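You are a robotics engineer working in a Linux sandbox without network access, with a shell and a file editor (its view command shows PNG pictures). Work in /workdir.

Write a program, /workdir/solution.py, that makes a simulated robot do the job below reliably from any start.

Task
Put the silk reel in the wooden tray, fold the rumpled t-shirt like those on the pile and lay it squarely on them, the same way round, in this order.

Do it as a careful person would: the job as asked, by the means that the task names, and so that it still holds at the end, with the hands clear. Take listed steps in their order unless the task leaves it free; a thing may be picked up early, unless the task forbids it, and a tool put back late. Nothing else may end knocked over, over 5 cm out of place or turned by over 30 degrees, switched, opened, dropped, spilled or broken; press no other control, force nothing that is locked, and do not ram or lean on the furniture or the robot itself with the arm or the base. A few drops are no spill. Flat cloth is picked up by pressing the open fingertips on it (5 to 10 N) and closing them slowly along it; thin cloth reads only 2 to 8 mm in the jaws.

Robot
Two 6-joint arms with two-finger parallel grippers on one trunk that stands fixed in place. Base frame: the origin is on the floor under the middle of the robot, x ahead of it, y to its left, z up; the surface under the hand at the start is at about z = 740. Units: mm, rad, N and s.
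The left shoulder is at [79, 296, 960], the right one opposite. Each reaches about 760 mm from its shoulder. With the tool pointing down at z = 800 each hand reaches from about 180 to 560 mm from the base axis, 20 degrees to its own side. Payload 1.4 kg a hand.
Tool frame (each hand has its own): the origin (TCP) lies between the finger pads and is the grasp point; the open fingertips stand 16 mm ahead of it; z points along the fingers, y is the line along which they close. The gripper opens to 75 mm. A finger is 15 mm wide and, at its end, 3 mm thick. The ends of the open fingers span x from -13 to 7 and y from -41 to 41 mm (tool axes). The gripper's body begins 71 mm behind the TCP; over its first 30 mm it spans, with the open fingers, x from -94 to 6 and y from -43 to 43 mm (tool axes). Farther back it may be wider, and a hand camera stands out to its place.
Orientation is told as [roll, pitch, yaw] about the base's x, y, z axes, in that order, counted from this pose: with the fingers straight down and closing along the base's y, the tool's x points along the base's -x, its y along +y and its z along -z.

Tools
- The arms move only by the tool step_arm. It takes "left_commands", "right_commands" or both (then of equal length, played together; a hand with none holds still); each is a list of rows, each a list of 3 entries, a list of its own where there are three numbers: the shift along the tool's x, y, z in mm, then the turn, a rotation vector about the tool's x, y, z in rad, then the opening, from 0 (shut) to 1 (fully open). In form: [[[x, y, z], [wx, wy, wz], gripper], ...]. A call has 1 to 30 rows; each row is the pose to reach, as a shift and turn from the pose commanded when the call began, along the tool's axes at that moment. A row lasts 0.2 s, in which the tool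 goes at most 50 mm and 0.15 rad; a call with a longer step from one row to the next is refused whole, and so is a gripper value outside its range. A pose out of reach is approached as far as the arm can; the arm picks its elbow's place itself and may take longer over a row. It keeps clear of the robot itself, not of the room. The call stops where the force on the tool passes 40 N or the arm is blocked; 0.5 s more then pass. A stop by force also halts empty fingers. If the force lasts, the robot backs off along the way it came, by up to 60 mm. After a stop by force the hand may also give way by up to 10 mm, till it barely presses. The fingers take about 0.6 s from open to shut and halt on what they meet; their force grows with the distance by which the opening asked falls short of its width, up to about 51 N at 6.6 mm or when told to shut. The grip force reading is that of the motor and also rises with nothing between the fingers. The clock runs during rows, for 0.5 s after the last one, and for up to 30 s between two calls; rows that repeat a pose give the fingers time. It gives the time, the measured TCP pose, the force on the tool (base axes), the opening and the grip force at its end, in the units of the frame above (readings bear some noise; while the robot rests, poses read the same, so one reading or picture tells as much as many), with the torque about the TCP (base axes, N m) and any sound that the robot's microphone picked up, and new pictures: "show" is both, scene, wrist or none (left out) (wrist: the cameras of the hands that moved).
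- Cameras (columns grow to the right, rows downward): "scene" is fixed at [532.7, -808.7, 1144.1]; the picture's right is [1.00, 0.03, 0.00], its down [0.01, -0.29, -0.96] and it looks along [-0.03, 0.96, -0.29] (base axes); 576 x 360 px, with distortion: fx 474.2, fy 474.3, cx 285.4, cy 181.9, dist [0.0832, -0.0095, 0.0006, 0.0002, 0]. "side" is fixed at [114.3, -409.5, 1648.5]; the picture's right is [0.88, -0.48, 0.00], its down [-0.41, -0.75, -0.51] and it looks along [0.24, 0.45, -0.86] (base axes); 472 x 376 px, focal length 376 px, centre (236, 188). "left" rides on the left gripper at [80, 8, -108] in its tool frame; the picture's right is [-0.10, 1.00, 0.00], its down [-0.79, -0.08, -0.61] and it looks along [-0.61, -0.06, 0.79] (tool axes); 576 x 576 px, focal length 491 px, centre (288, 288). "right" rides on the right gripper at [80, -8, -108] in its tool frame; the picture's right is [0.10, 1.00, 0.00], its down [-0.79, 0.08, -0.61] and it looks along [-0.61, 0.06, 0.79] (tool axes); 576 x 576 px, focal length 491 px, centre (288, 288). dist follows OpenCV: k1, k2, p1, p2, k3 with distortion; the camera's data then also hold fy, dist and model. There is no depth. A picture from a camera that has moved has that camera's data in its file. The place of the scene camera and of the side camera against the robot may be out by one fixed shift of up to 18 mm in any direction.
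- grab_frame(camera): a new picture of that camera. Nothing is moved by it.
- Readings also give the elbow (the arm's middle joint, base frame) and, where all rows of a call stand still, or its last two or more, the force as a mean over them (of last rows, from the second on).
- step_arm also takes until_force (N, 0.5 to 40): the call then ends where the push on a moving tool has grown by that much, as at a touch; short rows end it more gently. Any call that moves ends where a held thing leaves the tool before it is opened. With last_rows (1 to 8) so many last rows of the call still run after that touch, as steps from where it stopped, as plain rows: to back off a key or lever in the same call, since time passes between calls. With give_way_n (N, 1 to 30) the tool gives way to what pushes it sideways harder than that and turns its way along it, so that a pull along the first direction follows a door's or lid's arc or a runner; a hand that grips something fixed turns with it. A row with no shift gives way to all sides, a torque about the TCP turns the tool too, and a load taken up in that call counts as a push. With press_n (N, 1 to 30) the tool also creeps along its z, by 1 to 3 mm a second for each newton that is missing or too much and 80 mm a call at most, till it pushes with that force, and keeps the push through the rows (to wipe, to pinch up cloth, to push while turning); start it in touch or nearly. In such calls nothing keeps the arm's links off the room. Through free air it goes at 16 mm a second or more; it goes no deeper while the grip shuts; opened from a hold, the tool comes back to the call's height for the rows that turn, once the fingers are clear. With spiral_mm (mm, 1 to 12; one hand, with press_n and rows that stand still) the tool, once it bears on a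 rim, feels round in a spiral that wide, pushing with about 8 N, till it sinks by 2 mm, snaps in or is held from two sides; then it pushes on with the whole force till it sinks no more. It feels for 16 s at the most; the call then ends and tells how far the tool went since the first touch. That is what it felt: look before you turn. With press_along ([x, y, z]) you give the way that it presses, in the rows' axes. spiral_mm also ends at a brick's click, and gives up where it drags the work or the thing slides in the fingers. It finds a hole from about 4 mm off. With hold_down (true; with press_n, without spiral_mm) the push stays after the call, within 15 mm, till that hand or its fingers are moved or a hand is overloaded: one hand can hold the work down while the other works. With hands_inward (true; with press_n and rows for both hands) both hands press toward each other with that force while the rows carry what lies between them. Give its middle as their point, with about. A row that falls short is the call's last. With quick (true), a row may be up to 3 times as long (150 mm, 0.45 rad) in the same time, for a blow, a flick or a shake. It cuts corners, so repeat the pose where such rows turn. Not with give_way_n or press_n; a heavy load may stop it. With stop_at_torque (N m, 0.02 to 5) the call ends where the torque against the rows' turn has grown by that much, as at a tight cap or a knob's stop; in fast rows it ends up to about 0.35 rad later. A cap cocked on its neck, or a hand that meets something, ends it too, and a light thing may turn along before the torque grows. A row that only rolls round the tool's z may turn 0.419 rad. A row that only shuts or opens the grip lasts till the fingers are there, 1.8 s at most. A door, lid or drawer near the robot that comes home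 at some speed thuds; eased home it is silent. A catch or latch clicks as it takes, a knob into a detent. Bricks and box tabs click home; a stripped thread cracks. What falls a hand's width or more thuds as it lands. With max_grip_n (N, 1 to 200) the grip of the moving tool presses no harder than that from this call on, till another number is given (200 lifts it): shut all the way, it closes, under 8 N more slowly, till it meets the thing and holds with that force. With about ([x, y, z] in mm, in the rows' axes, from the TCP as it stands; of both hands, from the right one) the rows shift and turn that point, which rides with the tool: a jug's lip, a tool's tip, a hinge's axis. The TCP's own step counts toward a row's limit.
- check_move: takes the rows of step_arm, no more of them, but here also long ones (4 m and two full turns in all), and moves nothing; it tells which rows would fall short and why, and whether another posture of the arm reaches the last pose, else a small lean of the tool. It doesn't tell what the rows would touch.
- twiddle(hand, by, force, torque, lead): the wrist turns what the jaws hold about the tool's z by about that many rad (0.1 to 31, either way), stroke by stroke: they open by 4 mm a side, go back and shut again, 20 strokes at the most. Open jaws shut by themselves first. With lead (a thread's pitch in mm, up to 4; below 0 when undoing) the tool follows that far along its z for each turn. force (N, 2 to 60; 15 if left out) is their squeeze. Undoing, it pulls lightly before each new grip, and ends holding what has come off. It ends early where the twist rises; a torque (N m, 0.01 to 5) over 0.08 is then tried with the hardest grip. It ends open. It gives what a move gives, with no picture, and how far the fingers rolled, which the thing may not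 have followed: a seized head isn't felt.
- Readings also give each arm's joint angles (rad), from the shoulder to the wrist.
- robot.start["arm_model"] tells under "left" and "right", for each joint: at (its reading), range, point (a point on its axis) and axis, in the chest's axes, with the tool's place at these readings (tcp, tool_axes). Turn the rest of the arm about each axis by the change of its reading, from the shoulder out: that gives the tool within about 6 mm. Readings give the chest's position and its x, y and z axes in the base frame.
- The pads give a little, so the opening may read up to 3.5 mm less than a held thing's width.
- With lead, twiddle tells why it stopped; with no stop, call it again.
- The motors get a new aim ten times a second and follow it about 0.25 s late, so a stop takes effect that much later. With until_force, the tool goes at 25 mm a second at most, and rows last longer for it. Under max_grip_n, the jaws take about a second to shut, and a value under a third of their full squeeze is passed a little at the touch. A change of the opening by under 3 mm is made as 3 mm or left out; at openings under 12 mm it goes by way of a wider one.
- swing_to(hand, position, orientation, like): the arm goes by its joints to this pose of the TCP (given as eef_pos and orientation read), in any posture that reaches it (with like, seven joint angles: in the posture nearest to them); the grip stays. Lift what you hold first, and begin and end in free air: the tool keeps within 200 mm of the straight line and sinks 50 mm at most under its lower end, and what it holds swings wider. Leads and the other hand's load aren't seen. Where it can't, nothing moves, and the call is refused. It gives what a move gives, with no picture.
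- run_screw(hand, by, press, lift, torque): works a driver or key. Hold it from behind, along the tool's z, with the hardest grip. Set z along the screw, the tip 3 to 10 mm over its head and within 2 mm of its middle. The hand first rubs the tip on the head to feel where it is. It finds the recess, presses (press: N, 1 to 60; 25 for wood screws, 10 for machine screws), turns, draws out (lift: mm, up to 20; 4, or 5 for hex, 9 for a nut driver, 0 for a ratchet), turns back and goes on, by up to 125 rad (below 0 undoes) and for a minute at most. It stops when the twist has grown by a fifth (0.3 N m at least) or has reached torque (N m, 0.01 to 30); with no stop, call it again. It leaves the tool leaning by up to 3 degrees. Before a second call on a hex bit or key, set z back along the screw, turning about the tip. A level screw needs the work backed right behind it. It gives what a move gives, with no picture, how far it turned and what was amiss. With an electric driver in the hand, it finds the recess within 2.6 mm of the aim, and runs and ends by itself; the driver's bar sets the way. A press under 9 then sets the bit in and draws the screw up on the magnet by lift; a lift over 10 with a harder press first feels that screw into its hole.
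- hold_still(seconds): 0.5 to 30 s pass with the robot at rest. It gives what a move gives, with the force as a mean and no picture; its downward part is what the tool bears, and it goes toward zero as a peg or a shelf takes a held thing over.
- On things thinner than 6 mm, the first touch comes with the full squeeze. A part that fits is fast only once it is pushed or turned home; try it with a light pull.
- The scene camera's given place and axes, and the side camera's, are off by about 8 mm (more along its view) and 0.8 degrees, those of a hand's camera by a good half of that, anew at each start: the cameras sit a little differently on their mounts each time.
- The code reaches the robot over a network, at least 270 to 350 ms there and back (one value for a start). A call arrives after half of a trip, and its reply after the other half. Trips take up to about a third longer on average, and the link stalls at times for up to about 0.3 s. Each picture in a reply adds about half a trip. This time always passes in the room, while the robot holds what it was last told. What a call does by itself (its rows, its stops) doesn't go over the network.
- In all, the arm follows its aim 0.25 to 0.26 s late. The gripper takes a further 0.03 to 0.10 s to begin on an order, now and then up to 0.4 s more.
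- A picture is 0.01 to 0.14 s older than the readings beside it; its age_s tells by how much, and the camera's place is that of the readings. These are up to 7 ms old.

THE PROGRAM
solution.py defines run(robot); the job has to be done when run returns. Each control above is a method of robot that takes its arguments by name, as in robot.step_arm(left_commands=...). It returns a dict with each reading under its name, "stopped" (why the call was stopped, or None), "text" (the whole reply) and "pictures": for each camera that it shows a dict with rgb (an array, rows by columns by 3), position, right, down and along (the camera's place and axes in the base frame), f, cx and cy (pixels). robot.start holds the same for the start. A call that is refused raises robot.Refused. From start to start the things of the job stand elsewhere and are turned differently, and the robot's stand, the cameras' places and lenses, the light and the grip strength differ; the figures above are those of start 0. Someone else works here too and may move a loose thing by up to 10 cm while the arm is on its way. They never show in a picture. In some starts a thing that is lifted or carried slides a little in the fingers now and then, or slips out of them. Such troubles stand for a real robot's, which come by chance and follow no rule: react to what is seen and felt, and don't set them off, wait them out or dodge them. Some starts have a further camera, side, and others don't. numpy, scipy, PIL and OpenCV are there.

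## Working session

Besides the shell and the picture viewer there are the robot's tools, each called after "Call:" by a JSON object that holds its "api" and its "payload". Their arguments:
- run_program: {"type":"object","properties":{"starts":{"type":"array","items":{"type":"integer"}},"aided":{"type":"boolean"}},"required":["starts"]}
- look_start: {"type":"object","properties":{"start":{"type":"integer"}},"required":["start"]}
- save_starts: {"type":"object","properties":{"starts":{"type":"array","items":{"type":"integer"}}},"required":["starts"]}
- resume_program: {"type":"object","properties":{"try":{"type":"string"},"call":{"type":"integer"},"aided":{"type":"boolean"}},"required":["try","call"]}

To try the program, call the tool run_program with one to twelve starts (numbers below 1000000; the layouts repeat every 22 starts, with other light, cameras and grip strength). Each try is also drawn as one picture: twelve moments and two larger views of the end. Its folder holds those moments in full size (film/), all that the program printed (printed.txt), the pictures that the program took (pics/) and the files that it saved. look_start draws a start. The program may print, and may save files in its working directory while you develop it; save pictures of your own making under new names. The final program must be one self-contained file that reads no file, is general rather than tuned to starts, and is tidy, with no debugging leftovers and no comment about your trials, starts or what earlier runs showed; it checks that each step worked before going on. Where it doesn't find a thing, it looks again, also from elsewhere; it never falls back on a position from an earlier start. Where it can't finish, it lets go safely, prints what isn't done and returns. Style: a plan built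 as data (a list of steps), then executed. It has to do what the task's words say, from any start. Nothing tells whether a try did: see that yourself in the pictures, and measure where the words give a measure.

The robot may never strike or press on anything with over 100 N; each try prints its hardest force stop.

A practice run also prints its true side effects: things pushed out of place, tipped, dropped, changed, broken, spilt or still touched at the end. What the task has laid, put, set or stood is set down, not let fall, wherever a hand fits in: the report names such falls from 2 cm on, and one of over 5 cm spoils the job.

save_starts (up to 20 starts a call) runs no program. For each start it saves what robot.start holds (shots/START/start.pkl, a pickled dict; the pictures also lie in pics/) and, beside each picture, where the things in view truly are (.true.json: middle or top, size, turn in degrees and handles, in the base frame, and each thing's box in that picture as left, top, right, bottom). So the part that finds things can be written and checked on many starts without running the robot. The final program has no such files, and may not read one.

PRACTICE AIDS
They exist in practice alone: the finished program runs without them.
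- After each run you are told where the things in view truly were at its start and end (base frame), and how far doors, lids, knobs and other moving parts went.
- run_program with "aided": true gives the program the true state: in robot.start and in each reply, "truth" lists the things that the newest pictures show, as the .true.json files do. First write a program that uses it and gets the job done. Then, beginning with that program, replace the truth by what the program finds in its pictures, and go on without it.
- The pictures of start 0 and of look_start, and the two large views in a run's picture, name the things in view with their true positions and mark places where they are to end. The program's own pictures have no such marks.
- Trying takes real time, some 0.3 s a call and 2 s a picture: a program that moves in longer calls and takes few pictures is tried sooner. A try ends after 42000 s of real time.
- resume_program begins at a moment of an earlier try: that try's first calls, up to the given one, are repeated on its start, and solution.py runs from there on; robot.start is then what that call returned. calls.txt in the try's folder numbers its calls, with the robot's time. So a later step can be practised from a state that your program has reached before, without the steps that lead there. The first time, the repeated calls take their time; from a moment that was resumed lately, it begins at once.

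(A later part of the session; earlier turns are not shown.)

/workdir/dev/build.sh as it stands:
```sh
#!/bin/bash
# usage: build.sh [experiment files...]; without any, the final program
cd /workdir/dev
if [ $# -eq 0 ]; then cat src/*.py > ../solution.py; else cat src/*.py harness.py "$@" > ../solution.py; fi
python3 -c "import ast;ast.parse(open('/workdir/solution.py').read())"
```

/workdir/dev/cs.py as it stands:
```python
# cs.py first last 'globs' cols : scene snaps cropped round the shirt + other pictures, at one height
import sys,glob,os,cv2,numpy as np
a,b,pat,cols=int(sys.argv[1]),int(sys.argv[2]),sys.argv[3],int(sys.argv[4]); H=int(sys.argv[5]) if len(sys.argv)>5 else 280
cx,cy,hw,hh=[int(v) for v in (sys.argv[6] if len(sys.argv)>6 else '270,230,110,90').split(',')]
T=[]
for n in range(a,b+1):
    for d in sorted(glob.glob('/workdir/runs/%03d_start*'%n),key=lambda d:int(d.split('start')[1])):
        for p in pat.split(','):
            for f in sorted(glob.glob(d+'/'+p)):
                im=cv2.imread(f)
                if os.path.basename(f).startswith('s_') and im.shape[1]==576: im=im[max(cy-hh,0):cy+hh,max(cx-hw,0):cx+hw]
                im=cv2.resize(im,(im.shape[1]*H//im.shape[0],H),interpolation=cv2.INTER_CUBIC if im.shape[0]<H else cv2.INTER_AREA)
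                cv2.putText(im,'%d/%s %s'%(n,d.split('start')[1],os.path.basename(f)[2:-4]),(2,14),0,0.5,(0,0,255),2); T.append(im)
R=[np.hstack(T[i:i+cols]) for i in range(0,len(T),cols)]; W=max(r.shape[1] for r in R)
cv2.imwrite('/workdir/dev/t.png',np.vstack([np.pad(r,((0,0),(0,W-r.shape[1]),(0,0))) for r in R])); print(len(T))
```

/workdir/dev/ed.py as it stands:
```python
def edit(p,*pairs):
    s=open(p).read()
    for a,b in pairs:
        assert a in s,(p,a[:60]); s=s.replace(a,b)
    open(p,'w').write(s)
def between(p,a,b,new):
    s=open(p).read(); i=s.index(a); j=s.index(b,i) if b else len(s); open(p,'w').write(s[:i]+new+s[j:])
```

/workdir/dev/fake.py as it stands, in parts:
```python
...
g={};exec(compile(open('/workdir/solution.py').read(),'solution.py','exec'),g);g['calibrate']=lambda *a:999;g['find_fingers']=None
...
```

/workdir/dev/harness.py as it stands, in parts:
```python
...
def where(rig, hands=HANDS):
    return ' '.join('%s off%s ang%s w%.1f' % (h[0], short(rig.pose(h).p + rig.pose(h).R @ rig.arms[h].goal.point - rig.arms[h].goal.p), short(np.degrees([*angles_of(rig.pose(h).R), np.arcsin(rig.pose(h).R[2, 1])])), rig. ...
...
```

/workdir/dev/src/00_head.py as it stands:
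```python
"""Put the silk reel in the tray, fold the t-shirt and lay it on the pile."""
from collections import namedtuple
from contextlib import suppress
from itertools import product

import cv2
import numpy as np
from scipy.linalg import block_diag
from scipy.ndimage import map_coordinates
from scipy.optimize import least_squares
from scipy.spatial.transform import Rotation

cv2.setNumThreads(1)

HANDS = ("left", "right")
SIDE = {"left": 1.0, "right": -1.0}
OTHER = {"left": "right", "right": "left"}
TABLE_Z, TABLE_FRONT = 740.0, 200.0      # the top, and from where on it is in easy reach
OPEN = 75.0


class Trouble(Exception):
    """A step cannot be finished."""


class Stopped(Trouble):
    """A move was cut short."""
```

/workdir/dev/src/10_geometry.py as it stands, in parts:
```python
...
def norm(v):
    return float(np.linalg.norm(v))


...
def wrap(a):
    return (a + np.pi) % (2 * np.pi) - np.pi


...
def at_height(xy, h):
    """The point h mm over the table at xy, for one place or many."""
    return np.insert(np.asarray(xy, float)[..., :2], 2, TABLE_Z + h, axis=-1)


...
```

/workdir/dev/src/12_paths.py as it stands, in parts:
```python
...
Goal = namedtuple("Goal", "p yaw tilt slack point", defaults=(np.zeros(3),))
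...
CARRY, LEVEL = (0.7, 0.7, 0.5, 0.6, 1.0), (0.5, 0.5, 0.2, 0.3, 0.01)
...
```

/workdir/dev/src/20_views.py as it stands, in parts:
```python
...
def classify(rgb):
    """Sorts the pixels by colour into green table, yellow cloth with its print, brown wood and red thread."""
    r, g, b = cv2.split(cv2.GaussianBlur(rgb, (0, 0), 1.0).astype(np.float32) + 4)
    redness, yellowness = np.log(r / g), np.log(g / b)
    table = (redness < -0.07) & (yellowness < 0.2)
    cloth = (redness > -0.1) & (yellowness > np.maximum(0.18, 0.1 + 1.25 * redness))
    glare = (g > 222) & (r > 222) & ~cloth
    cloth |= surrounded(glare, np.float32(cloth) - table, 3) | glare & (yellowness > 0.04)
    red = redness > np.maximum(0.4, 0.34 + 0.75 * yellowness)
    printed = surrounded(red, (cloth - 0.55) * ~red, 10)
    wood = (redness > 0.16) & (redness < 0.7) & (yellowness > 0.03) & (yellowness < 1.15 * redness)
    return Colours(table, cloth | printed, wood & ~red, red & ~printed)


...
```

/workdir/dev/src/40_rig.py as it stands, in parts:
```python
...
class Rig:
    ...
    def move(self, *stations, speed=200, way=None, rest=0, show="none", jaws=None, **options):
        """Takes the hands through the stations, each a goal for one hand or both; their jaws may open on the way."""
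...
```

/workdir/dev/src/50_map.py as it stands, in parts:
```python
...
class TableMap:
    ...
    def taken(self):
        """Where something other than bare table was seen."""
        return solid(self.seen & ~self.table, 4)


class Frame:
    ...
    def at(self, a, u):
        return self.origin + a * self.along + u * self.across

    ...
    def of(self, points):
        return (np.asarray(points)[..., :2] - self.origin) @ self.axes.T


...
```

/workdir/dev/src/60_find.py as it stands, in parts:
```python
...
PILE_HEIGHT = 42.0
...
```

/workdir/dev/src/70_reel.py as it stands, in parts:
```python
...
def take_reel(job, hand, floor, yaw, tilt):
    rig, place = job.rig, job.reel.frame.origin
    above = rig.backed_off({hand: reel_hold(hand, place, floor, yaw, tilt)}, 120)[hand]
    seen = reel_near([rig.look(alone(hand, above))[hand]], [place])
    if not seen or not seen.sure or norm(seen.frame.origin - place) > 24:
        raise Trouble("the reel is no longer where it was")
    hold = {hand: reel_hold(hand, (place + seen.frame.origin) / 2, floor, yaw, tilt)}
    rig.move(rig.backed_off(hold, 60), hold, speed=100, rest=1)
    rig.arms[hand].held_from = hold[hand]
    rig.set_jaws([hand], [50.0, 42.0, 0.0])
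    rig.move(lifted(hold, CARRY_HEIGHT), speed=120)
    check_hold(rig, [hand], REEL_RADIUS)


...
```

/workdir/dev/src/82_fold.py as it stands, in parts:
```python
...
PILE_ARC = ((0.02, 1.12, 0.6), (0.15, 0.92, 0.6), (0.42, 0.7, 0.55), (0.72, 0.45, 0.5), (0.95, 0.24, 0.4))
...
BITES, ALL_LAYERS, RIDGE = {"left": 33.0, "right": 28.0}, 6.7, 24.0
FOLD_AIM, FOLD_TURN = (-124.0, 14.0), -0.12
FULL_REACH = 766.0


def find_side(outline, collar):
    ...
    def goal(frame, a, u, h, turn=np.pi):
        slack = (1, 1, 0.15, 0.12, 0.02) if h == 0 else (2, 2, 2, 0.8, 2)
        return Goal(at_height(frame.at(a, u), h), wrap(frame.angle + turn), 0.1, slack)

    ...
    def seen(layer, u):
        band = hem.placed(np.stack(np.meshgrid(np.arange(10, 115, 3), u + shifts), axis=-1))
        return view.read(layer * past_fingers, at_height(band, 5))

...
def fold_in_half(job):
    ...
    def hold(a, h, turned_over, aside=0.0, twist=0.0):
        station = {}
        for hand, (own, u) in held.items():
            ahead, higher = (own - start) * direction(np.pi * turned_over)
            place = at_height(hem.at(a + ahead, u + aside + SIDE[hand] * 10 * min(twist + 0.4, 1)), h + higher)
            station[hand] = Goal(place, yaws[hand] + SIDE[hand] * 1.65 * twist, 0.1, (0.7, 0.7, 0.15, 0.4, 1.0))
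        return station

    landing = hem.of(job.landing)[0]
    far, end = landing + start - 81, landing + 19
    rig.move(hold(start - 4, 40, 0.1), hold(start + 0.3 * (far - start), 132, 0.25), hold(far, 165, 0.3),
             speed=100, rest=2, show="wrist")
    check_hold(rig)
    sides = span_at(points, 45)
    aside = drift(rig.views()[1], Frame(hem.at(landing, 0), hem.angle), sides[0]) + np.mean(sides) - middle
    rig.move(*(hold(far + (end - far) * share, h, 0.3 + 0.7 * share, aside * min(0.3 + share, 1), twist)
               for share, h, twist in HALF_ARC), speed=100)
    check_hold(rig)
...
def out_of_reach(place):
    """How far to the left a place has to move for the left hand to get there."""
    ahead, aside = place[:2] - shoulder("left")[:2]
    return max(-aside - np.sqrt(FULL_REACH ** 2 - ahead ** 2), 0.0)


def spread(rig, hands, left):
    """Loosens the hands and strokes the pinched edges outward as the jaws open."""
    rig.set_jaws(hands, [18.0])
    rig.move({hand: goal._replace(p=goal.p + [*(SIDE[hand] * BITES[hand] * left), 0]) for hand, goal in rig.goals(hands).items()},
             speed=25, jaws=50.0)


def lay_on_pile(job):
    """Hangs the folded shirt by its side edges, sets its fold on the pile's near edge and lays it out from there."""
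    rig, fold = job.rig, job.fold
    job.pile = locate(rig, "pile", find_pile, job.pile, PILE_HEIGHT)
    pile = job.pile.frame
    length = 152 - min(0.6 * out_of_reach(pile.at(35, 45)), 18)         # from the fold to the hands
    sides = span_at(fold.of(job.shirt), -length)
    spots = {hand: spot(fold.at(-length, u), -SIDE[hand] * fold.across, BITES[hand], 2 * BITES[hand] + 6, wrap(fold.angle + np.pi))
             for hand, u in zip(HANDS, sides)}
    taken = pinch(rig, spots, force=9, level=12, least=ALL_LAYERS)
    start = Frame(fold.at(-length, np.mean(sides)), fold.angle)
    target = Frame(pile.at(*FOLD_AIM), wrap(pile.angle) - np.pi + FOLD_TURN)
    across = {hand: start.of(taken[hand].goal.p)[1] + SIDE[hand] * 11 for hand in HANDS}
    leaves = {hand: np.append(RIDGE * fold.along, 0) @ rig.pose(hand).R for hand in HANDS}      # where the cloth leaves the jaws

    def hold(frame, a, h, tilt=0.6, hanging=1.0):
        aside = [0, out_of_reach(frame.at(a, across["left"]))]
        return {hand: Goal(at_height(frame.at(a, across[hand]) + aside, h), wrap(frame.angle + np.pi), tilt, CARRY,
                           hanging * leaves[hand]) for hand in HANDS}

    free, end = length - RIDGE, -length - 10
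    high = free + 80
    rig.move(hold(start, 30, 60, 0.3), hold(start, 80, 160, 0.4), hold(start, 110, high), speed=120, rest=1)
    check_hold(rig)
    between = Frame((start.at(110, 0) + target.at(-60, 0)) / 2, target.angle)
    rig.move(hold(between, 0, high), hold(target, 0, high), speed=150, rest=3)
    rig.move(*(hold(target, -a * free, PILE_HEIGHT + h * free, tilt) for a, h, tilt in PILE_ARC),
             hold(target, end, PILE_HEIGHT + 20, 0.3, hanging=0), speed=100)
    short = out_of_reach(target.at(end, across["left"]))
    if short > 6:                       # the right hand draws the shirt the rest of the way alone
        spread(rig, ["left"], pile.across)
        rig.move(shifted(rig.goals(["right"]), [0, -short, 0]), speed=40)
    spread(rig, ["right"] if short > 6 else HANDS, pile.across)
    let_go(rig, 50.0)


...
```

View /workdir/dev/t.png

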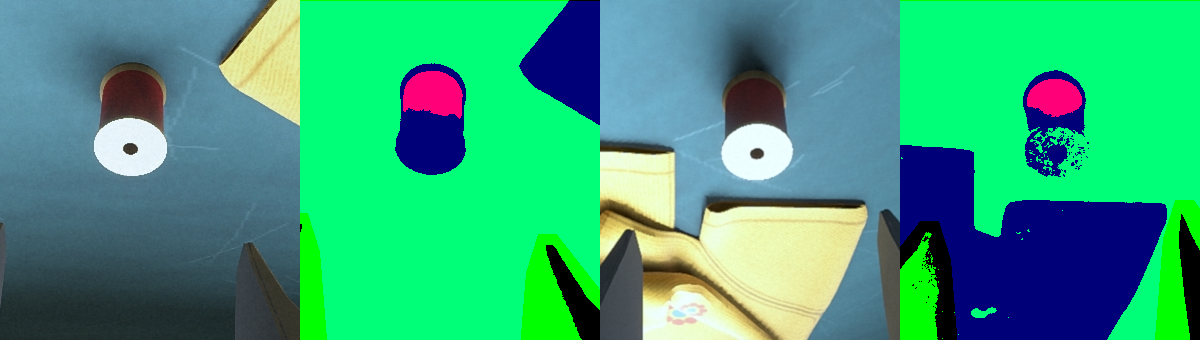

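```bash
cd /workdir/dev && rm -rf old/src7 && cp -r src old/src7 && python3 - <<'E'
from ed import edit
edit('src/20_views.py',("table = (redness < -0.07) & (yellowness < 0.2)","table = (redness < np.where(r > 170, -0.15, -0.07)) & (yellowness < 0.2)"))
edit('src/70_reel.py',("if not seen or not seen.sure or norm(seen.frame.origin - place) > 24:","if not seen or not seen.sure or seen.lying != job.reel.lying or norm(seen.frame.origin - place) > 24:"))
edit('src/82_fold.py',
("far, end = landing + start - 81, landing + 19","far, end = landing + start - 81, landing + X['end']"),
("length = 152 - min(0.6 * out_of_reach(pile.at(35, 45)), 18)  ","length = X['length'] - min(0.6 * out_of_reach(pile.at(35, 45)), X['less'])  "),
("""    across = {hand: start.of(taken[hand].goal.p)[1] + SIDE[hand] * 11 for hand in HANDS}
""","""    across = {hand: start.of(taken[hand].goal.p)[1] for hand in HANDS}
"""),
("""    def hold(frame, a, h, tilt=0.6, hanging=1.0):
        aside = [0, out_of_reach(frame.at(a, across["left"]))]
        return {hand: Goal(at_height(frame.at(a, across[hand]) + aside, h), wrap(frame.angle + np.pi), tilt, CARRY,
                           hanging * leaves[hand]) for hand in HANDS}
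""","""    def hold(frame, a, h, tilt=0.6, slack=11.0, hanging=1.0):
        places = {hand: frame.at(a, across[hand] + SIDE[hand] * slack) for hand in HANDS}
        return {hand: Goal(at_height(place + [0, out_of_reach(places["left"])], h), wrap(frame.angle + np.pi), tilt, CARRY,
                           hanging * leaves[hand]) for hand, place in places.items()}
"""),
("""    rig.move(*(hold(target, -a * free, PILE_HEIGHT + h * free, tilt) for a, h, tilt in PILE_ARC),
             hold(target, end, PILE_HEIGHT + 20, 0.3, hanging=0), speed=100)
    short = out_of_reach(target.at(end, across["left"]))
""","""    rig.move(*(hold(target, -a * free, PILE_HEIGHT + h * free, tilt, 11 + (X['slack'] - 11) * np.clip((a - 0.42) / 0.53, 0, 1)) for a, h, tilt in PILE_ARC),
             hold(target, end, PILE_HEIGHT + X['h'], 0.3, X['slack'], hanging=0), speed=100)
    short = out_of_reach(target.at(end, across["left"] + SIDE["left"] * X['slack']))
"""),
("free, end = length - RIDGE, -length - 10","free, end = length - RIDGE, -length - X['past']"),
("SIDE[hand] * BITES[hand] * left","SIDE[hand] * (BITES[hand] - 11 + X['slack']) * left"),
("FULL_REACH = 766.0\n","FULL_REACH = 766.0\nX = dict(end=3, length=148, less=12, slack=11, h=20, past=10)\n"))
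E
python3 st2.py 2>&1 | grep -c "?"; python3 st2.py | grep 109; grep -n "SIDE\b.*=" src/10_geometry.py src/00_head.py
```

```text
0
086  109  r t17 [0. 2.] m0.93  | (0, 41, 'L') (0, 10, '')  l t17 [2. 0.] m0.90  | (0, 53, '') (1, 6, '')
src/00_head.py:16:SIDE = {"left": 1.0, "right": -1.0}
```

```bash
cd /workdir/dev && sed -i '$d' x1.py && cat >> x1.py <<'E'
PLANS = {None: ("SRABCD", ""), **{s: ("SRABCD", "X.update(slack=-2)") for s in (202, 205, 210, 198, 201, 214, 218)}}
E
./build.sh x1.py && timeout 560 python3 fake.py 4 | tail -3; tail -12 /tmp/dry_start4/log.txt | cut -c1-200
```

```text
  SAYS Could not put the silk reel in the tray: the reel is no longer where it was.
#60 step_arm real 0 t 0.0 w 75.0 75.0  
#62 step_arm real 0 t 0.0 w 75.0 75.0  
   tray [341,524] 0  true [341,524,750]
#64 step_arm real 0 t 0.0 w 75.0 75.0  
#66 step_arm real 0 t 0.0 w 75.0 75.0  
   silk reel [546,-260] 0  true [546,-260,761]
  carry right to [600,-30] [5,27,26]
#68 step_arm real 0 t 0.0 w 75.0 75.0  
  SAYS Could not put the silk reel in the tray: the reel is no longer where it was.
  FAILED
#69 grab_frame real 0 t None w None None  
```

```bash
cd /workdir/dev && cat fake.py | cut -c1-220
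```

```text
# dry run: ideal robot, pictures replayed; only to catch coding errors
import sys,os,pickle,numpy as np,json,glob
from scipy.spatial.transform import Rotation as Rot
s=int(sys.argv[1]);d=f'/tmp/dry_start{s}';os.makedirs(d,exist_ok=True);os.chdir(d)
if os.path.exists('log.txt'): os.remove('log.txt')
st=pickle.load(open(f'/workdir/shots/{s%22}/start.pkl','rb'));st['truth']=json.load(open(f'/workdir/shots/{s%22}/pics/000_side.true.json'))['things']
D=np.diag([-1.,1,-1])
class R:
    class Refused(Exception): pass
    start=st
    def __init__(s): s.r=dict(st)
    def step_arm(s,**k):
        r=dict(s.r);r['pictures']={}
        for h in('left','right'):
            if h+'_commands' in k:
                rows=k[h+'_commands'];assert 1<=len(rows)<=30
                a=np.array([[0,0,0]]+[x[0] for x in rows]);assert np.linalg.norm(np.diff(a,axis=0),axis=1).max()<=50,('step',a)
                w=Rot.from_rotvec([[0,0,0]]+[x[1] for x in rows]);assert (w[:-1].inv()*w[1:]).magnitude().max()<=.15,'turn'
                assert all(0<=x[2]<=1 for x in rows)
                A=Rot.from_euler('xyz',r[h+'_orientation']).as_matrix()@D
                r[h+'_eef_pos']=list(np.array(r[h+'_eef_pos'])+A@rows[-1][0]);r[h+'_orientation']=list(Rot.from_matrix(A@w[-1].as_matrix()@D).as_euler('xyz'))
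                r[h+'_gripper_width']=max(R.thick,rows[-1][2]*75)
                if k.get('show')=='wrist':
                    p=st['pictures'][h];A0=Rot.from_euler('xyz',st[h+'_orientation']).as_matrix()@D;A=Rot.from_euler('xyz',r[h+'_orientation']).as_matrix()@D;T=A@A0.T
                    q=dict(p,position=np.array(r[h+'_eef_pos'])+T@(p['position']-st[h+'_eef_pos']),right=T@p['right'],down=T@p['down'],along=T@p['along'])
                    sys.path.insert(0,'/workdir/dev');from vis import project;import cv2
                    u,v=np.meshgrid(np.arange(576)-287.5,np.arange(576)-287.5);dd=u[...,None]*q['right']+v[...,None]*q['down']+491.1*q['along']
                    P=q['position']+dd*((742-q['position'][2])/np.minimum(dd[...,2:],-1));c=st['pictures']['side'];a,b=project(c,P)
                    q['rgb']=cv2.remap(c['rgb'],a.astype('f4'),b.astype('f4'),1);r['pictures'][h]=q
        s.r=r;return r
    def check_move(s,**k): return {'text':'every row is in reach'}
    def swing_to(s,**k): return dict(s.r,pictures={})
    def grab_frame(s,camera): return {'pictures':{camera:st['pictures'][camera]},'text':'','stopped':None}
    def hold_still(s,seconds): return dict(s.r,pictures={})
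g={};exec(compile(open('/workdir/solution.py').read(),'solution.py','exec'),g);g['calibrate']=lambda *a:999;g['find_fingers']=None
_A=g['Arm'].__init__
def init(s,*h):
    _A(s,*h);import cv2;s.clear=np.zeros((576,576),'u1');cv2.fillPoly(s.clear,[np.array(g['CLEAR_OF_GRIPPER'])],1);s.clear[:]=1
g['Arm'].__init__=init
SH={4:[(195,92),(220,57),(220,-57),(173,-140),(92,-255),(10,-193),(27,-159),(-220,-156),(-220,92)],8:[(195,92),(220,57),(220,-57),(195,-92),(-220,-92),(-220,92)],14:[(110,92),(110,-92),(-90,-92),(-112,-57),(-112,57),(-90
_see=g['see_shirt']
def see(job,frame,targets,level):
    _see(job,frame,targets,level)
    if level in SH: job.shirt=g['outlines'](g['painted'](frame.placed(np.array(SH[level]))))[0]
g['see_shirt']=see;g['edge_shift']=lambda *a:0.0
T={t['name'].split()[0]:t for t in st['truth'] if 'centre' in t}
import json;T=json.load(open('/workdir/dev/layouts.json'))[str(s%22)];where={'reel':np.array(T['silk']['centre'][:2])}
def fake(f,place):
    real=g[f]
    def h(views): real(views);return g['Sight'](g['Frame'](place(),0.),True)
    g[f]=h
fake('find_reel',lambda:where['reel']);fake('find_tray',lambda:T['wooden']['centre']);fake('find_pile',lambda:T['folded']['centre'])
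_carry=g['carry_reel']
def carry(job):
    R.thick=30;r=_carry(job);R.thick=7.2;where['reel']=job.reel.frame.origin;return r
def _old(job):
    R.thick=30;_carry(job);R.thick=7.2;where['reel']=job.reel.frame.origin
g['carry_reel']=carry;R.thick=7.2;g['is_over_tray']=lambda *a:True
g['run'](R())
```

```bash
cd /workdir/dev && python3 - <<'E'
from ed import edit
edit('fake.py',("_carry=g['carry_reel']\n","_carry=g['carry_reel'];g['reel_near']=lambda v,p:g['Sight'](g['Frame'](p[0],0.),True) if len(p) else None\n"))
E
timeout 560 python3 fake.py 4 | tail -3; grep -v "^#" /tmp/dry_start4/log.txt | tail -14 | cut -c1-160
```

```text
C t 0.0
  pinch l off[-18,15,-37] ang[-120,4,-5] w7.2 r off[-19,-2,-33] ang[55,2,3] w7.2
  hold l off[-3,-2,5] ang[-122,15,22] w7.2 r off[-3,0,3] ang[53,19,9] w7.2
  drift 10
  hold l off[3,2,4] ang[-22,28,-32] w7.2 r off[-2,1,-6] ang[-33,6,31] w7.2
  seen 6 area 93 a -236..123 [-279,-147] [-340,-30] [-369,-13] [-322,-15] sides [225,367,290,321] top 54 TRUE [[-139,-334],[115,-306],[110,-11],[-252,-257],[-15
  fit 0 [111,1] miss 2.0
D t 0.0
   pile [338,-267] 0  true [338,-267,771]
  pinch l off[-19,23,-50] ang[66,-14,6] w7.2 r off[-54,-29,-70] ang[58,30,7] w7.2
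  hold l off[-1,-1,2] ang[39,68,-29] w7.2 r off[-2,-1,3] ang[51,41,13] w7.2
  spread ('left', 'right') l off[2,-1,-4] ang[-3,28,-21] w7.2 r off[3,-1,-1] ang[-10,21,12] w7.2
  overhang [4,-3]
  end sides [225,367,290,321] top 54 TRUE [[5,541],[-118,317],[127,152],[133,590],[255,385]] box [[122,595],[-118,317],[116,146],[272,427]] pile [0,0]
```

Call:
{"api": "run_program", "payload": {"starts": [202,204,205,210,212,198,200,201,203,207,214,218], "aided": true}}

```text
start 202: the program ran to its end; ended at 361 s after 191 calls; force stops 0; side effects: none; picture: runs/088_start202/film.png
truly, at the start (base frame, mm): silk reel middle [546.0, -260.0, 761.0], turned -134.0 degrees; wooden tray top [341.0, 524.0, 744.0], turned -113.0 degrees; rumpled t-shirt middle [418.0, 123.0, 748.0], its own corners (two of the hem, then the upper outer ends) [[343.0, 274.0, 742.0], [220.0, 50.0, 742.0], [465.0, -115.0, 743.0], [471.0, 323.0, 741.0]], the middle of its top edge [593.0, 118.0, 742.0], 67% lying open; folded yellow t-shirt middle [338.0, -267.0, 771.0], turned -89.0 degrees; folded yellow t-shirt middle [349.0, -274.0, 750.0], turned -91.0 degrees; neck disc middle [319.0, -555.0, 744.0], turned -90.0 degrees; shoulder piece middle [222.0, -555.0, 753.0], turned -77.0 degrees; wooden tray middle [341.0, 524.0, 750.0], turned -113.0 degrees
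truly, at the end (base frame, mm): silk reel middle [342.0, 529.0, 766.0], turned -42.0 degrees; wooden tray top [341.0, 524.0, 744.0], turned -113.0 degrees; rumpled t-shirt middle [324.0, -274.0, 797.0], its own corners (two of the hem, then the upper outer ends) [[399.0, -257.0, 791.0], [363.0, -315.0, 788.0], [331.0, -224.0, 796.0], [372.0, -290.0, 795.0]], the middle of its top edge [439.0, -285.0, 783.0], 26% lying open; folded yellow t-shirt middle [338.0, -267.0, 771.0], turned -89.0 degrees; folded yellow t-shirt middle [349.0, -274.0, 750.0], turned -91.0 degrees; wooden tray middle [341.0, 524.0, 750.0], turned -113.0 degrees; shoulder piece middle [222.0, -555.0, 753.0], turned -77.0 degrees

start 204: the program ran to its end; ended at 330 s after 164 calls; force stops 0; side effects: none; picture: runs/088_start204/film.png
truly, at the start (base frame, mm): silk reel middle [617.0, -86.0, 761.0], turned 133.0 degrees; wooden tray top [370.0, 437.0, 744.0], turned -100.0 degrees; rumpled t-shirt middle [404.0, 159.0, 748.0], its own corners (two of the hem, then the upper outer ends) [[305.0, 295.0, 742.0], [220.0, 55.0, 742.0], [489.0, -69.0, 743.0], [424.0, 364.0, 741.0]], the middle of its top edge [577.0, 181.0, 742.0], 67% lying open; folded yellow t-shirt middle [338.0, -267.0, 771.0], turned -89.0 degrees; folded yellow t-shirt middle [349.0, -274.0, 750.0], turned -91.0 degrees; wooden tray middle [370.0, 437.0, 750.0], turned -100.0 degrees; neck disc middle [319.0, -555.0, 744.0], turned -90.0 degrees
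truly, at the end (base frame, mm): silk reel middle [378.0, 445.0, 766.0], turned -166.0 degrees; wooden tray top [370.0, 437.0, 744.0], turned -100.0 degrees; rumpled t-shirt middle [327.0, -274.0, 798.0], its own corners (two of the hem, then the upper outer ends) [[405.0, -255.0, 791.0], [355.0, -307.0, 791.0], [369.0, -246.0, 802.0], [355.0, -304.0, 792.0]], the middle of its top edge [417.0, -268.0, 784.0], 27% lying open; wooden tray middle [370.0, 437.0, 750.0], turned -100.0 degrees; folded yellow t-shirt middle [338.0, -267.0, 771.0], turned -89.0 degrees; folded yellow t-shirt middle [349.0, -274.0, 750.0], turned -91.0 degrees

start 205: the program ran to its end; ended at 453 s after 240 calls; force stops 0; side effects: none; picture: runs/088_start205/film.png
truly, at the start (base frame, mm): silk reel middle [533.0, -244.0, 761.0], turned 41.0 degrees; wooden tray top [265.0, 396.0, 744.0], turned -50.0 degrees; rumpled t-shirt middle [421.0, 152.0, 748.0], its own corners (two of the hem, then the upper outer ends) [[351.0, 304.0, 742.0], [222.0, 84.0, 742.0], [462.0, -89.0, 743.0], [480.0, 349.0, 741.0]], the middle of its top edge [596.0, 141.0, 742.0], 67% lying open; wooden tray middle [265.0, 396.0, 750.0], turned -50.0 degrees; folded yellow t-shirt middle [338.0, -267.0, 771.0], turned -89.0 degrees; folded yellow t-shirt middle [349.0, -274.0, 750.0], turned -91.0 degrees; neck disc middle [319.0, -555.0, 744.0], turned -90.0 degrees; shoulder piece middle [222.0, -555.0, 753.0], turned -77.0 degrees
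truly, at the end (base frame, mm): silk reel middle [257.0, 402.0, 766.0], turned -166.0 degrees; wooden tray top [265.0, 396.0, 744.0], turned -50.0 degrees; rumpled t-shirt middle [320.0, -258.0, 800.0], its own corners (two of the hem, then the upper outer ends) [[375.0, -239.0, 785.0], [380.0, -297.0, 787.0], [350.0, -220.0, 804.0], [343.0, -282.0, 791.0]], the middle of its top edge [402.0, -227.0, 785.0], 24% lying open; wooden tray middle [265.0, 396.0, 750.0], turned -50.0 degrees; folded yellow t-shirt middle [338.0, -267.0, 771.0], turned -89.0 degrees; folded yellow t-shirt middle [349.0, -274.0, 750.0], turned -91.0 degrees; shoulder piece middle [222.0, -555.0, 753.0], turned -77.0 degrees; neck disc middle [319.0, -555.0, 744.0], turned -90.0 degrees

start 210: the program ran to its end; ended at 340 s after 166 calls; force stops 0; side effects: none; picture: runs/088_start210/film.png
truly, at the start (base frame, mm): silk reel middle [583.0, -178.0, 761.0], turned -170.0 degrees; wooden tray top [360.0, 470.0, 744.0], turned -98.0 degrees; rumpled t-shirt middle [407.0, 83.0, 748.0], its own corners (two of the hem, then the upper outer ends) [[301.0, 213.0, 742.0], [230.0, -32.0, 742.0], [505.0, -140.0, 743.0], [416.0, 289.0, 741.0]], the middle of its top edge [579.0, 115.0, 742.0], 67% lying open; folded yellow t-shirt middle [338.0, -317.0, 771.0], turned -89.0 degrees; folded yellow t-shirt middle [349.0, -324.0, 750.0], turned -91.0 degrees; shoulder piece middle [222.0, -605.0, 753.0], turned -77.0 degrees; wooden tray middle [360.0, 470.0, 750.0], turned -98.0 degrees
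truly, at the end (base frame, mm): silk reel middle [368.0, 477.0, 766.0], turned -98.0 degrees; wooden tray top [361.0, 470.0, 744.0], turned -98.0 degrees; rumpled t-shirt middle [317.0, -321.0, 797.0], its own corners (two of the hem, then the upper outer ends) [[408.0, -292.0, 792.0], [385.0, -365.0, 787.0], [355.0, -279.0, 804.0], [266.0, -243.0, 794.0]], the middle of its top edge [432.0, -311.0, 783.0], 26% lying open; folded yellow t-shirt middle [338.0, -317.0, 771.0], turned -89.0 degrees; wooden tray middle [361.0, 470.0, 750.0], turned -98.0 degrees; folded yellow t-shirt middle [349.0, -324.0, 750.0], turned -91.0 degrees; shoulder piece middle [222.0, -605.0, 753.0], turned -77.0 degrees

start 212: the program ran to its end; ended at 312 s after 163 calls; force stops 0; side effects: none; picture: runs/088_start212/film.png
truly, at the start (base frame, mm): silk reel middle [536.0, -225.0, 761.0], turned 151.0 degrees; wooden tray top [392.0, 457.0, 744.0], turned -97.0 degrees; rumpled t-shirt middle [446.0, 66.0, 748.0], its own corners (two of the hem, then the upper outer ends) [[367.0, 214.0, 742.0], [251.0, -13.0, 742.0], [501.0, -171.0, 743.0], [494.0, 267.0, 741.0]], the middle of its top edge [622.0, 66.0, 742.0], 67% lying open; folded yellow t-shirt middle [338.0, -317.0, 771.0], turned -89.0 degrees; folded yellow t-shirt middle [349.0, -324.0, 750.0], turned -91.0 degrees; wooden tray middle [392.0, 457.0, 750.0], turned -97.0 degrees
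truly, at the end (base frame, mm): silk reel middle [398.0, 462.0, 766.0], turned -127.0 degrees; wooden tray top [392.0, 457.0, 744.0], turned -97.0 degrees; rumpled t-shirt middle [336.0, -322.0, 795.0], its own corners (two of the hem, then the upper outer ends) [[416.0, -304.0, 795.0], [396.0, -367.0, 789.0], [375.0, -283.0, 795.0], [372.0, -339.0, 792.0]], the middle of its top edge [441.0, -310.0, 783.0], 28% lying open; folded yellow t-shirt middle [338.0, -317.0, 771.0], turned -89.0 degrees; wooden tray middle [392.0, 457.0, 750.0], turned -97.0 degrees; folded yellow t-shirt middle [349.0, -324.0, 750.0], turned -91.0 degrees

start 198: the program ran to its end; ended at 362 s after 188 calls; force stops 0; side effects: none; picture: runs/088_start198/film.png
truly, at the start (base frame, mm): silk reel middle [666.0, -145.0, 761.0], turned -50.0 degrees; wooden tray top [285.0, 405.0, 744.0], turned -107.0 degrees; rumpled t-shirt middle [372.0, 119.0, 748.0], its own corners (two of the hem, then the upper outer ends) [[300.0, 270.0, 742.0], [173.0, 49.0, 742.0], [415.0, -121.0, 743.0], [429.0, 317.0, 741.0]], the middle of its top edge [547.0, 110.0, 742.0], 67% lying open; folded yellow t-shirt middle [338.0, -267.0, 771.0], turned -89.0 degrees; folded yellow t-shirt middle [349.0, -274.0, 750.0], turned -91.0 degrees; neck disc middle [319.0, -555.0, 744.0], turned -90.0 degrees; shoulder piece middle [222.0, -555.0, 753.0], turned -77.0 degrees; wooden tray middle [285.0, 405.0, 750.0], turned -107.0 degrees
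truly, at the end (base frame, mm): silk reel middle [281.0, 405.0, 766.0], turned 59.0 degrees; wooden tray top [285.0, 405.0, 744.0], turned -107.0 degrees; rumpled t-shirt middle [327.0, -274.0, 796.0], its own corners (two of the hem, then the upper outer ends) [[402.0, -244.0, 794.0], [365.0, -319.0, 788.0], [365.0, -220.0, 798.0], [378.0, -294.0, 793.0]], the middle of its top edge [432.0, -277.0, 784.0], 28% lying open; wooden tray middle [285.0, 405.0, 750.0], turned -107.0 degrees; folded yellow t-shirt middle [338.0, -267.0, 771.0], turned -89.0 degrees; folded yellow t-shirt middle [349.0, -274.0, 750.0], turned -91.0 degrees; shoulder piece middle [222.0, -555.0, 753.0], turned -77.0 degrees

start 200: the program ran to its end; ended at 350 s after 182 calls; force stops 0; side effects: none; picture: runs/088_start200/film.png
truly, at the start (base frame, mm): silk reel middle [514.0, -280.0, 761.0], turned -87.0 degrees; wooden tray top [375.0, 512.0, 744.0], turned -126.0 degrees; rumpled t-shirt middle [383.0, 158.0, 748.0], its own corners (two of the hem, then the upper outer ends) [[304.0, 306.0, 742.0], [188.0, 79.0, 742.0], [438.0, -79.0, 743.0], [431.0, 359.0, 741.0]], the middle of its top edge [559.0, 158.0, 742.0], 67% lying open; folded yellow t-shirt middle [338.0, -267.0, 771.0], turned -89.0 degrees; folded yellow t-shirt middle [349.0, -274.0, 750.0], turned -91.0 degrees; wooden tray middle [375.0, 512.0, 750.0], turned -126.0 degrees; neck disc middle [319.0, -555.0, 744.0], turned -90.0 degrees; shoulder piece middle [222.0, -555.0, 753.0], turned -77.0 degrees; form slice middle [318.0, -672.0, 753.0], turned -95.0 degrees; form slice middle [418.0, -672.0, 753.0], turned -97.0 degrees
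truly, at the end (base frame, mm): silk reel middle [384.0, 517.0, 766.0], turned 8.0 degrees; wooden tray top [375.0, 512.0, 744.0], turned -126.0 degrees; rumpled t-shirt middle [323.0, -272.0, 797.0], its own corners (two of the hem, then the upper outer ends) [[405.0, -255.0, 800.0], [374.0, -295.0, 789.0], [373.0, -236.0, 799.0], [346.0, -288.0, 790.0]], the middle of its top edge [417.0, -261.0, 783.0], 26% lying open; folded yellow t-shirt middle [338.0, -267.0, 771.0], turned -89.0 degrees; wooden tray middle [375.0, 512.0, 750.0], turned -126.0 degrees; folded yellow t-shirt middle [349.0, -274.0, 750.0], turned -91.0 degrees; shoulder piece middle [222.0, -555.0, 753.0], turned -77.0 degrees; neck disc middle [319.0, -555.0, 744.0], turned -90.0 degrees

start 201: the program ran to its end; ended at 322 s after 182 calls; force stops 0; side effects: none; picture: runs/088_start201/film.png
truly, at the start (base frame, mm): silk reel middle [546.0, -187.0, 761.0], turned -90.0 degrees; wooden tray top [260.0, 352.0, 744.0], turned -127.0 degrees; rumpled t-shirt middle [408.0, 34.0, 748.0], its own corners (two of the hem, then the upper outer ends) [[295.0, 159.0, 742.0], [238.0, -90.0, 742.0], [519.0, -182.0, 743.0], [405.0, 241.0, 741.0]], the middle of its top edge [578.0, 77.0, 742.0], 67% lying open; folded yellow t-shirt middle [338.0, -367.0, 771.0], turned -89.0 degrees; folded yellow t-shirt middle [349.0, -374.0, 750.0], turned -91.0 degrees; wooden tray middle [260.0, 352.0, 750.0], turned -127.0 degrees
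truly, at the end (base frame, mm): silk reel middle [254.0, 350.0, 766.0], turned 50.0 degrees; wooden tray top [260.0, 352.0, 744.0], turned -127.0 degrees; rumpled t-shirt middle [335.0, -375.0, 797.0], its own corners (two of the hem, then the upper outer ends) [[406.0, -353.0, 792.0], [382.0, -419.0, 791.0], [389.0, -337.0, 798.0], [376.0, -394.0, 789.0]], the middle of its top edge [424.0, -372.0, 783.0], 25% lying open; wooden tray middle [260.0, 352.0, 750.0], turned -127.0 degrees; folded yellow t-shirt middle [338.0, -366.0, 771.0], turned -89.0 degrees; folded yellow t-shirt middle [349.0, -374.0, 750.0], turned -91.0 degrees

start 203: the program ran to its end; ended at 343 s after 181 calls; force stops 0; side effects: none; picture: runs/088_start203/film.png
truly, at the start (base frame, mm): silk reel middle [602.0, -231.0, 761.0], turned 72.0 degrees; wooden tray top [353.0, 463.0, 744.0], turned -72.0 degrees; rumpled t-shirt middle [392.0, 162.0, 748.0], its own corners (two of the hem, then the upper outer ends) [[314.0, 311.0, 742.0], [197.0, 83.0, 742.0], [446.0, -75.0, 743.0], [441.0, 363.0, 741.0]], the middle of its top edge [568.0, 161.0, 742.0], 67% lying open; folded yellow t-shirt middle [338.0, -267.0, 771.0], turned -89.0 degrees; folded yellow t-shirt middle [349.0, -274.0, 750.0], turned -91.0 degrees; neck disc middle [319.0, -555.0, 744.0], turned -90.0 degrees; shoulder piece middle [222.0, -555.0, 753.0], turned -77.0 degrees; wooden tray middle [353.0, 463.0, 750.0], turned -72.0 degrees; form slice middle [418.0, -672.0, 753.0], turned -97.0 degrees
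truly, at the end (base frame, mm): silk reel middle [355.0, 467.0, 766.0], turned 165.0 degrees; wooden tray top [353.0, 463.0, 744.0], turned -72.0 degrees; rumpled t-shirt middle [324.0, -270.0, 797.0], its own corners (two of the hem, then the upper outer ends) [[400.0, -249.0, 790.0], [345.0, -304.0, 788.0], [363.0, -229.0, 804.0], [383.0, -288.0, 793.0]], the middle of its top edge [426.0, -289.0, 787.0], 27% lying open; folded yellow t-shirt middle [338.0, -267.0, 771.0], turned -89.0 degrees; wooden tray middle [353.0, 463.0, 750.0], turned -72.0 degrees; folded yellow t-shirt middle [349.0, -274.0, 750.0], turned -91.0 degrees; shoulder piece middle [222.0, -555.0, 753.0], turned -77.0 degrees

start 207: the program ran to its end; ended at 323 s after 167 calls; force stops 0; side effects: none; picture: runs/088_start207/film.png
truly, at the start (base frame, mm): silk reel middle [542.0, -431.0, 761.0], turned -139.0 degrees; wooden tray top [340.0, 280.0, 744.0], turned -100.0 degrees; rumpled t-shirt middle [365.0, -30.0, 748.0], its own corners (two of the hem, then the upper outer ends) [[290.0, 121.0, 742.0], [167.0, -103.0, 742.0], [412.0, -268.0, 743.0], [418.0, 170.0, 741.0]], the middle of its top edge [540.0, -35.0, 742.0], 67% lying open; folded yellow t-shirt middle [338.0, -417.0, 771.0], turned -89.0 degrees; wooden tray middle [340.0, 280.0, 750.0], turned -100.0 degrees; folded yellow t-shirt middle [349.0, -424.0, 750.0], turned -91.0 degrees
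truly, at the end (base frame, mm): silk reel middle [336.0, 286.0, 766.0], turned -59.0 degrees; wooden tray top [340.0, 280.0, 744.0], turned -100.0 degrees; rumpled t-shirt middle [327.0, -416.0, 796.0], its own corners (two of the hem, then the upper outer ends) [[399.0, -402.0, 796.0], [393.0, -441.0, 788.0], [363.0, -376.0, 803.0], [378.0, -420.0, 786.0]], the middle of its top edge [438.0, -423.0, 783.0], 28% lying open; wooden tray middle [340.0, 280.0, 750.0], turned -100.0 degrees; folded yellow t-shirt middle [339.0, -416.0, 771.0], turned -89.0 degrees; folded yellow t-shirt middle [349.0, -424.0, 750.0], turned -91.0 degrees

start 214: the program ran to its end; ended at 334 s after 187 calls; force stops 0; side effects: none; picture: runs/088_start214/film.png
truly, at the start (base frame, mm): silk reel middle [577.0, -325.0, 761.0], turned -42.0 degrees; wooden tray top [349.0, 303.0, 744.0], turned -107.0 degrees; rumpled t-shirt middle [424.0, -47.0, 748.0], its own corners (two of the hem, then the upper outer ends) [[344.0, 101.0, 742.0], [229.0, -127.0, 742.0], [480.0, -284.0, 743.0], [471.0, 154.0, 741.0]], the middle of its top edge [599.0, -46.0, 742.0], 67% lying open; folded yellow t-shirt middle [338.0, -417.0, 771.0], turned -89.0 degrees; folded yellow t-shirt middle [349.0, -424.0, 750.0], turned -91.0 degrees; wooden tray middle [349.0, 303.0, 750.0], turned -107.0 degrees
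truly, at the end (base frame, mm): silk reel middle [346.0, 303.0, 766.0], turned 36.0 degrees; wooden tray top [349.0, 303.0, 744.0], turned -107.0 degrees; rumpled t-shirt middle [323.0, -423.0, 797.0], its own corners (two of the hem, then the upper outer ends) [[391.0, -422.0, 797.0], [396.0, -457.0, 788.0], [357.0, -374.0, 807.0], [356.0, -443.0, 787.0]], the middle of its top edge [421.0, -407.0, 783.0], 25% lying open; wooden tray middle [349.0, 303.0, 750.0], turned -107.0 degrees; folded yellow t-shirt middle [338.0, -417.0, 771.0], turned -89.0 degrees; folded yellow t-shirt middle [349.0, -424.0, 750.0], turned -91.0 degrees

start 218: the program ran to its end; ended at 296 s after 166 calls; force stops 0; side effects: none; picture: runs/088_start218/film.png
truly, at the start (base frame, mm): silk reel middle [573.0, -294.0, 761.0], turned 109.0 degrees; wooden tray top [333.0, 214.0, 744.0], turned -97.0 degrees; rumpled t-shirt middle [443.0, -1.0, 748.0], its own corners (two of the hem, then the upper outer ends) [[357.0, 144.0, 742.0], [251.0, -89.0, 742.0], [508.0, -235.0, 743.0], [481.0, 202.0, 741.0]], the middle of its top edge [618.0, 7.0, 742.0], 68% lying open; wooden tray middle [333.0, 214.0, 750.0], turned -97.0 degrees; folded yellow t-shirt middle [388.0, -417.0, 771.0], turned -89.0 degrees; folded yellow t-shirt middle [399.0, -424.0, 750.0], turned -91.0 degrees
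truly, at the end (base frame, mm): silk reel middle [331.0, 221.0, 766.0], turned 171.0 degrees; wooden tray top [333.0, 214.0, 744.0], turned -97.0 degrees; rumpled t-shirt middle [375.0, -427.0, 796.0], its own corners (two of the hem, then the upper outer ends) [[453.0, -405.0, 799.0], [450.0, -469.0, 788.0], [414.0, -394.0, 811.0], [411.0, -436.0, 787.0]], the middle of its top edge [483.0, -417.0, 783.0], 27% lying open; folded yellow t-shirt middle [389.0, -416.0, 771.0], turned -89.0 degrees; wooden tray middle [333.0, 214.0, 750.0], turned -97.0 degrees; folded yellow t-shirt middle [399.0, -423.0, 750.0], turned -91.0 degrees
```

```bash
cd /workdir/dev && python3 ln.py 88; for d in /workdir/runs/088_start*; do echo "$(basename $d | cut -c10-) $(grep -h '  end' $d/log.txt | sed 's/.*TRUE//') $(grep -h -E 'SAYS|FAILED|JUMP|Trace|overhang' $d/log.txt | tr '\n' ' ')"; done | cut -c1-330; python3 cs.py 88 88 'o_999_end.jpg' 6 350
```

```text
088/198  neck 220 sh 208 hem 169 148 w 188 174 top 39 | neck 196 sh 207 hem 168 126 w 196 161 top 48 X.update(slack=-2)
088/200  neck 212 sh 202 hem 171 161 w 188 191 top 39 | neck 181 sh 194 hem 169 138 w 191 177 top 48 
088/201  neck 231 sh 216 hem 167 159 w 185 186 top 44 | neck 181 sh 182 hem 164 137 w 186 172 top 47 X.update(slack=-2)
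088/202  neck 215 sh 209 hem 160 148 w 174 154 top 47 | neck 203 sh 196 hem 163 128 w 179 158 top 49 X.update(slack=-2)
088/203  neck 218 sh 204 hem 166 135 w 187 183 top 39 | neck 187 sh 182 hem 159 107 w 194 191 top 48 
088/204  neck 224 sh 214 hem 173 145 w 186 178 top 34 | neck 183 sh 207 hem 171 123 w 185 171 top 46 
088/205  neck 223 sh 209 hem 158 163 w 182 161 top 47 | neck 169 sh 195 hem 141 137 w 185 147 top 49 X.update(slack=-2)
088/207  neck 219 sh 209 hem 164 176 w 183 191 top 40 | neck 202 sh 194 hem 164 158 w 183 196 top 43 
088/210  neck 205 sh 204 hem 182 167 w 168 167 top 54 | neck 204 sh 188 hem 180 156 w 174 181 top 49 X.update(slack=-2)
088/212  neck 225 sh 211 hem 171 166 w 198 186 top 34 | neck 198 sh 202 hem 173 153 w 197 180 top 44 
088/214  neck 211 sh 203 hem 161 172 w 183 185 top 37 | neck 186 sh 195 hem 155 158 w 183 170 top 46 X.update(slack=-2)
088/218  neck 220 sh 204 hem 173 178 w 185 193 top 40 | neck 198 sh 195 hem 168 166 w 186 174 top 42 X.update(slack=-2)
198  [[64,23],[27,-52],[27,47],[40,-27],[94,-10]] box [[100,89],[-99,90],[-106,-106],[108,-72]] pile [0,0]   overhang [3,10] 
200  [[67,12],[36,-28],[35,31],[8,-21],[79,6]] box [[92,86],[-94,90],[-110,-100],[91,-91]] pile [0,0]    JUMP 0.98 [3, 0, 4] 8    JUMP 1.27 [0, 0, 4] 8   overhang [5,10] 
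201  [[68,14],[44,-52],[51,30],[38,-27],[86,-5]] box [[106,84],[-83,84],[-107,-100],[67,-84]] pile [0,1]   overhang [0,8] 
202  [[61,10],[25,-48],[-7,43],[34,-23],[101,-18]] box [[90,70],[-94,84],[-110,-94],[98,-88]] pile [0,0]   overhang [1,8] 
203  [[62,18],[7,-37],[25,38],[45,-21],[88,-22]] box [[-91,101],[-105,-92],[75,-101],[92,89]] pile [0,0]    JUMP 1.09 [8, 0, 4] 9   overhang [7,11] 
204  [[67,12],[17,-40],[31,21],[17,-37],[79,-1]] box [[-99,91],[-110,-94],[97,-94],[107,77]] pile [0,0]    JUMP 1.02 [3, 0, 4] 8   overhang [4,9] 
205  [[37,28],[42,-30],[12,47],[5,-15],[64,40]] box [[98,90],[-104,80],[-94,-105],[89,-57]] pile [0,0]   SAYS Could not put the silk reel in the tray: the left hand is empty.    JUMP 1.73 [8, 0, 5] 9   SAYS Could not fold in its other side: the shirt shows no flat sleeve.   overhang [2,9] 
207  [[61,15],[55,-24],[25,41],[40,-3],[100,-6]] box [[88,101],[-95,94],[-110,-88],[95,-95]] pile [1,1]   overhang [4,11] 
210  [[70,25],[47,-48],[17,38],[-72,74],[94,6]] box [[64,87],[-104,81],[-115,-93],[92,-92]] pile [0,0]    JUMP 1.08 [30, 0, 5] 33   overhang [5,7] 
212  [[78,13],[58,-50],[37,34],[34,-22],[103,7]] box [[-83,98],[-107,-98],[110,-91],[104,89]] pile [0,0]   overhang [5,15] 
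214  [[53,-5],[58,-40],[19,43],[18,-26],[83,10]] box [[82,87],[-102,82],[-102,-101],[104,-82]] pile [0,0]   overhang [3,0] 
218  [[65,12],[62,-52],[26,23],[23,-19],[95,0]] box [[95,74],[-98,83],[-109,-103],[88,-100]] pile [1,1]   overhang [6,13] 
12
```

View /workdir/dev/t.png

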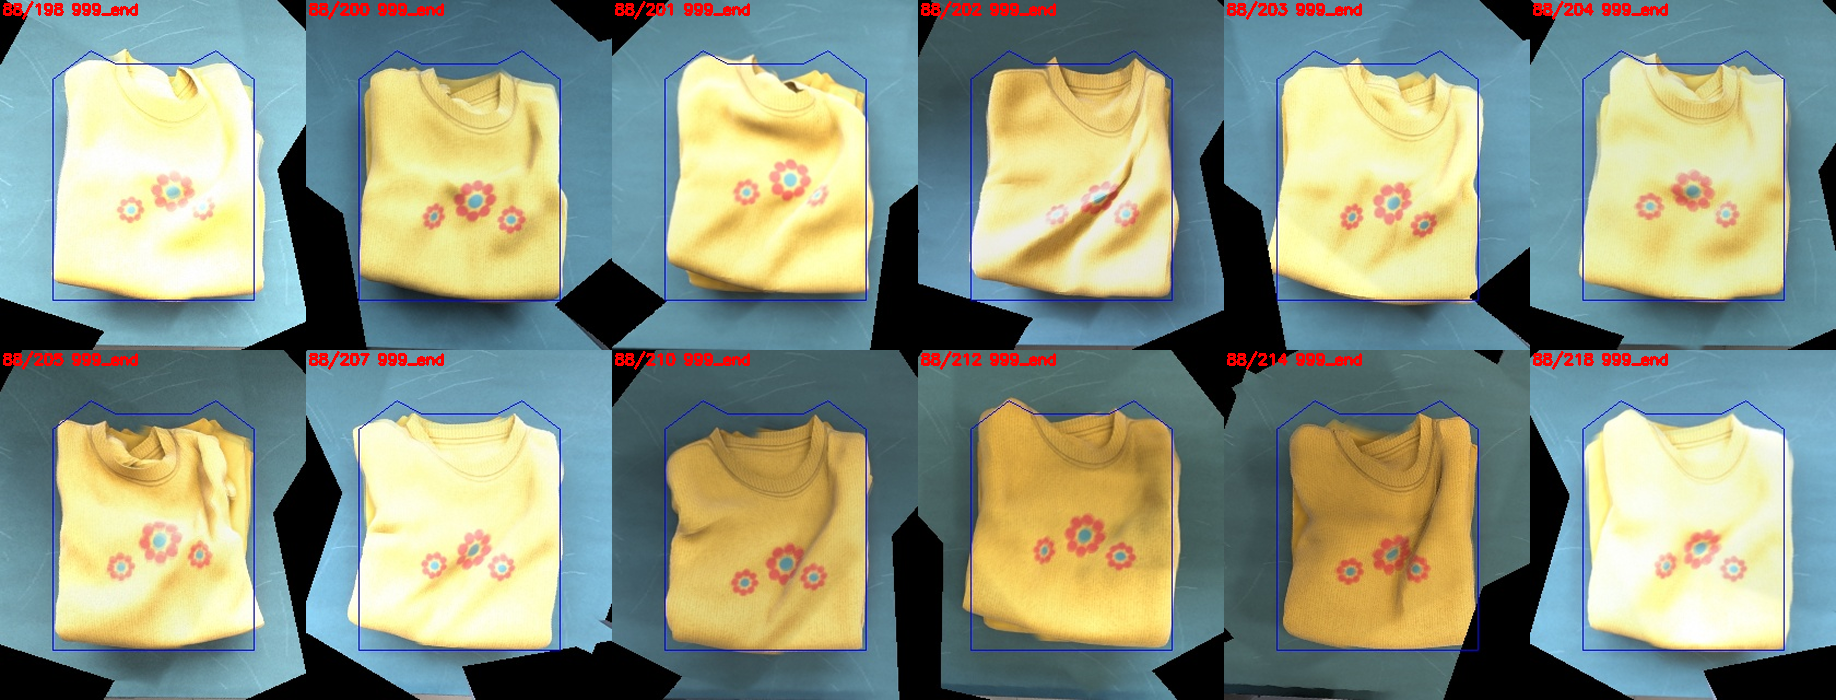

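```bash
cd /workdir/dev && python3 cs.py 88 88 'o_*_c.jpg' 6 330 && cp t.png t2.png && python3 cs.py 88 88 'o_*_b.jpg' 7 480
```

```text
12
12
```

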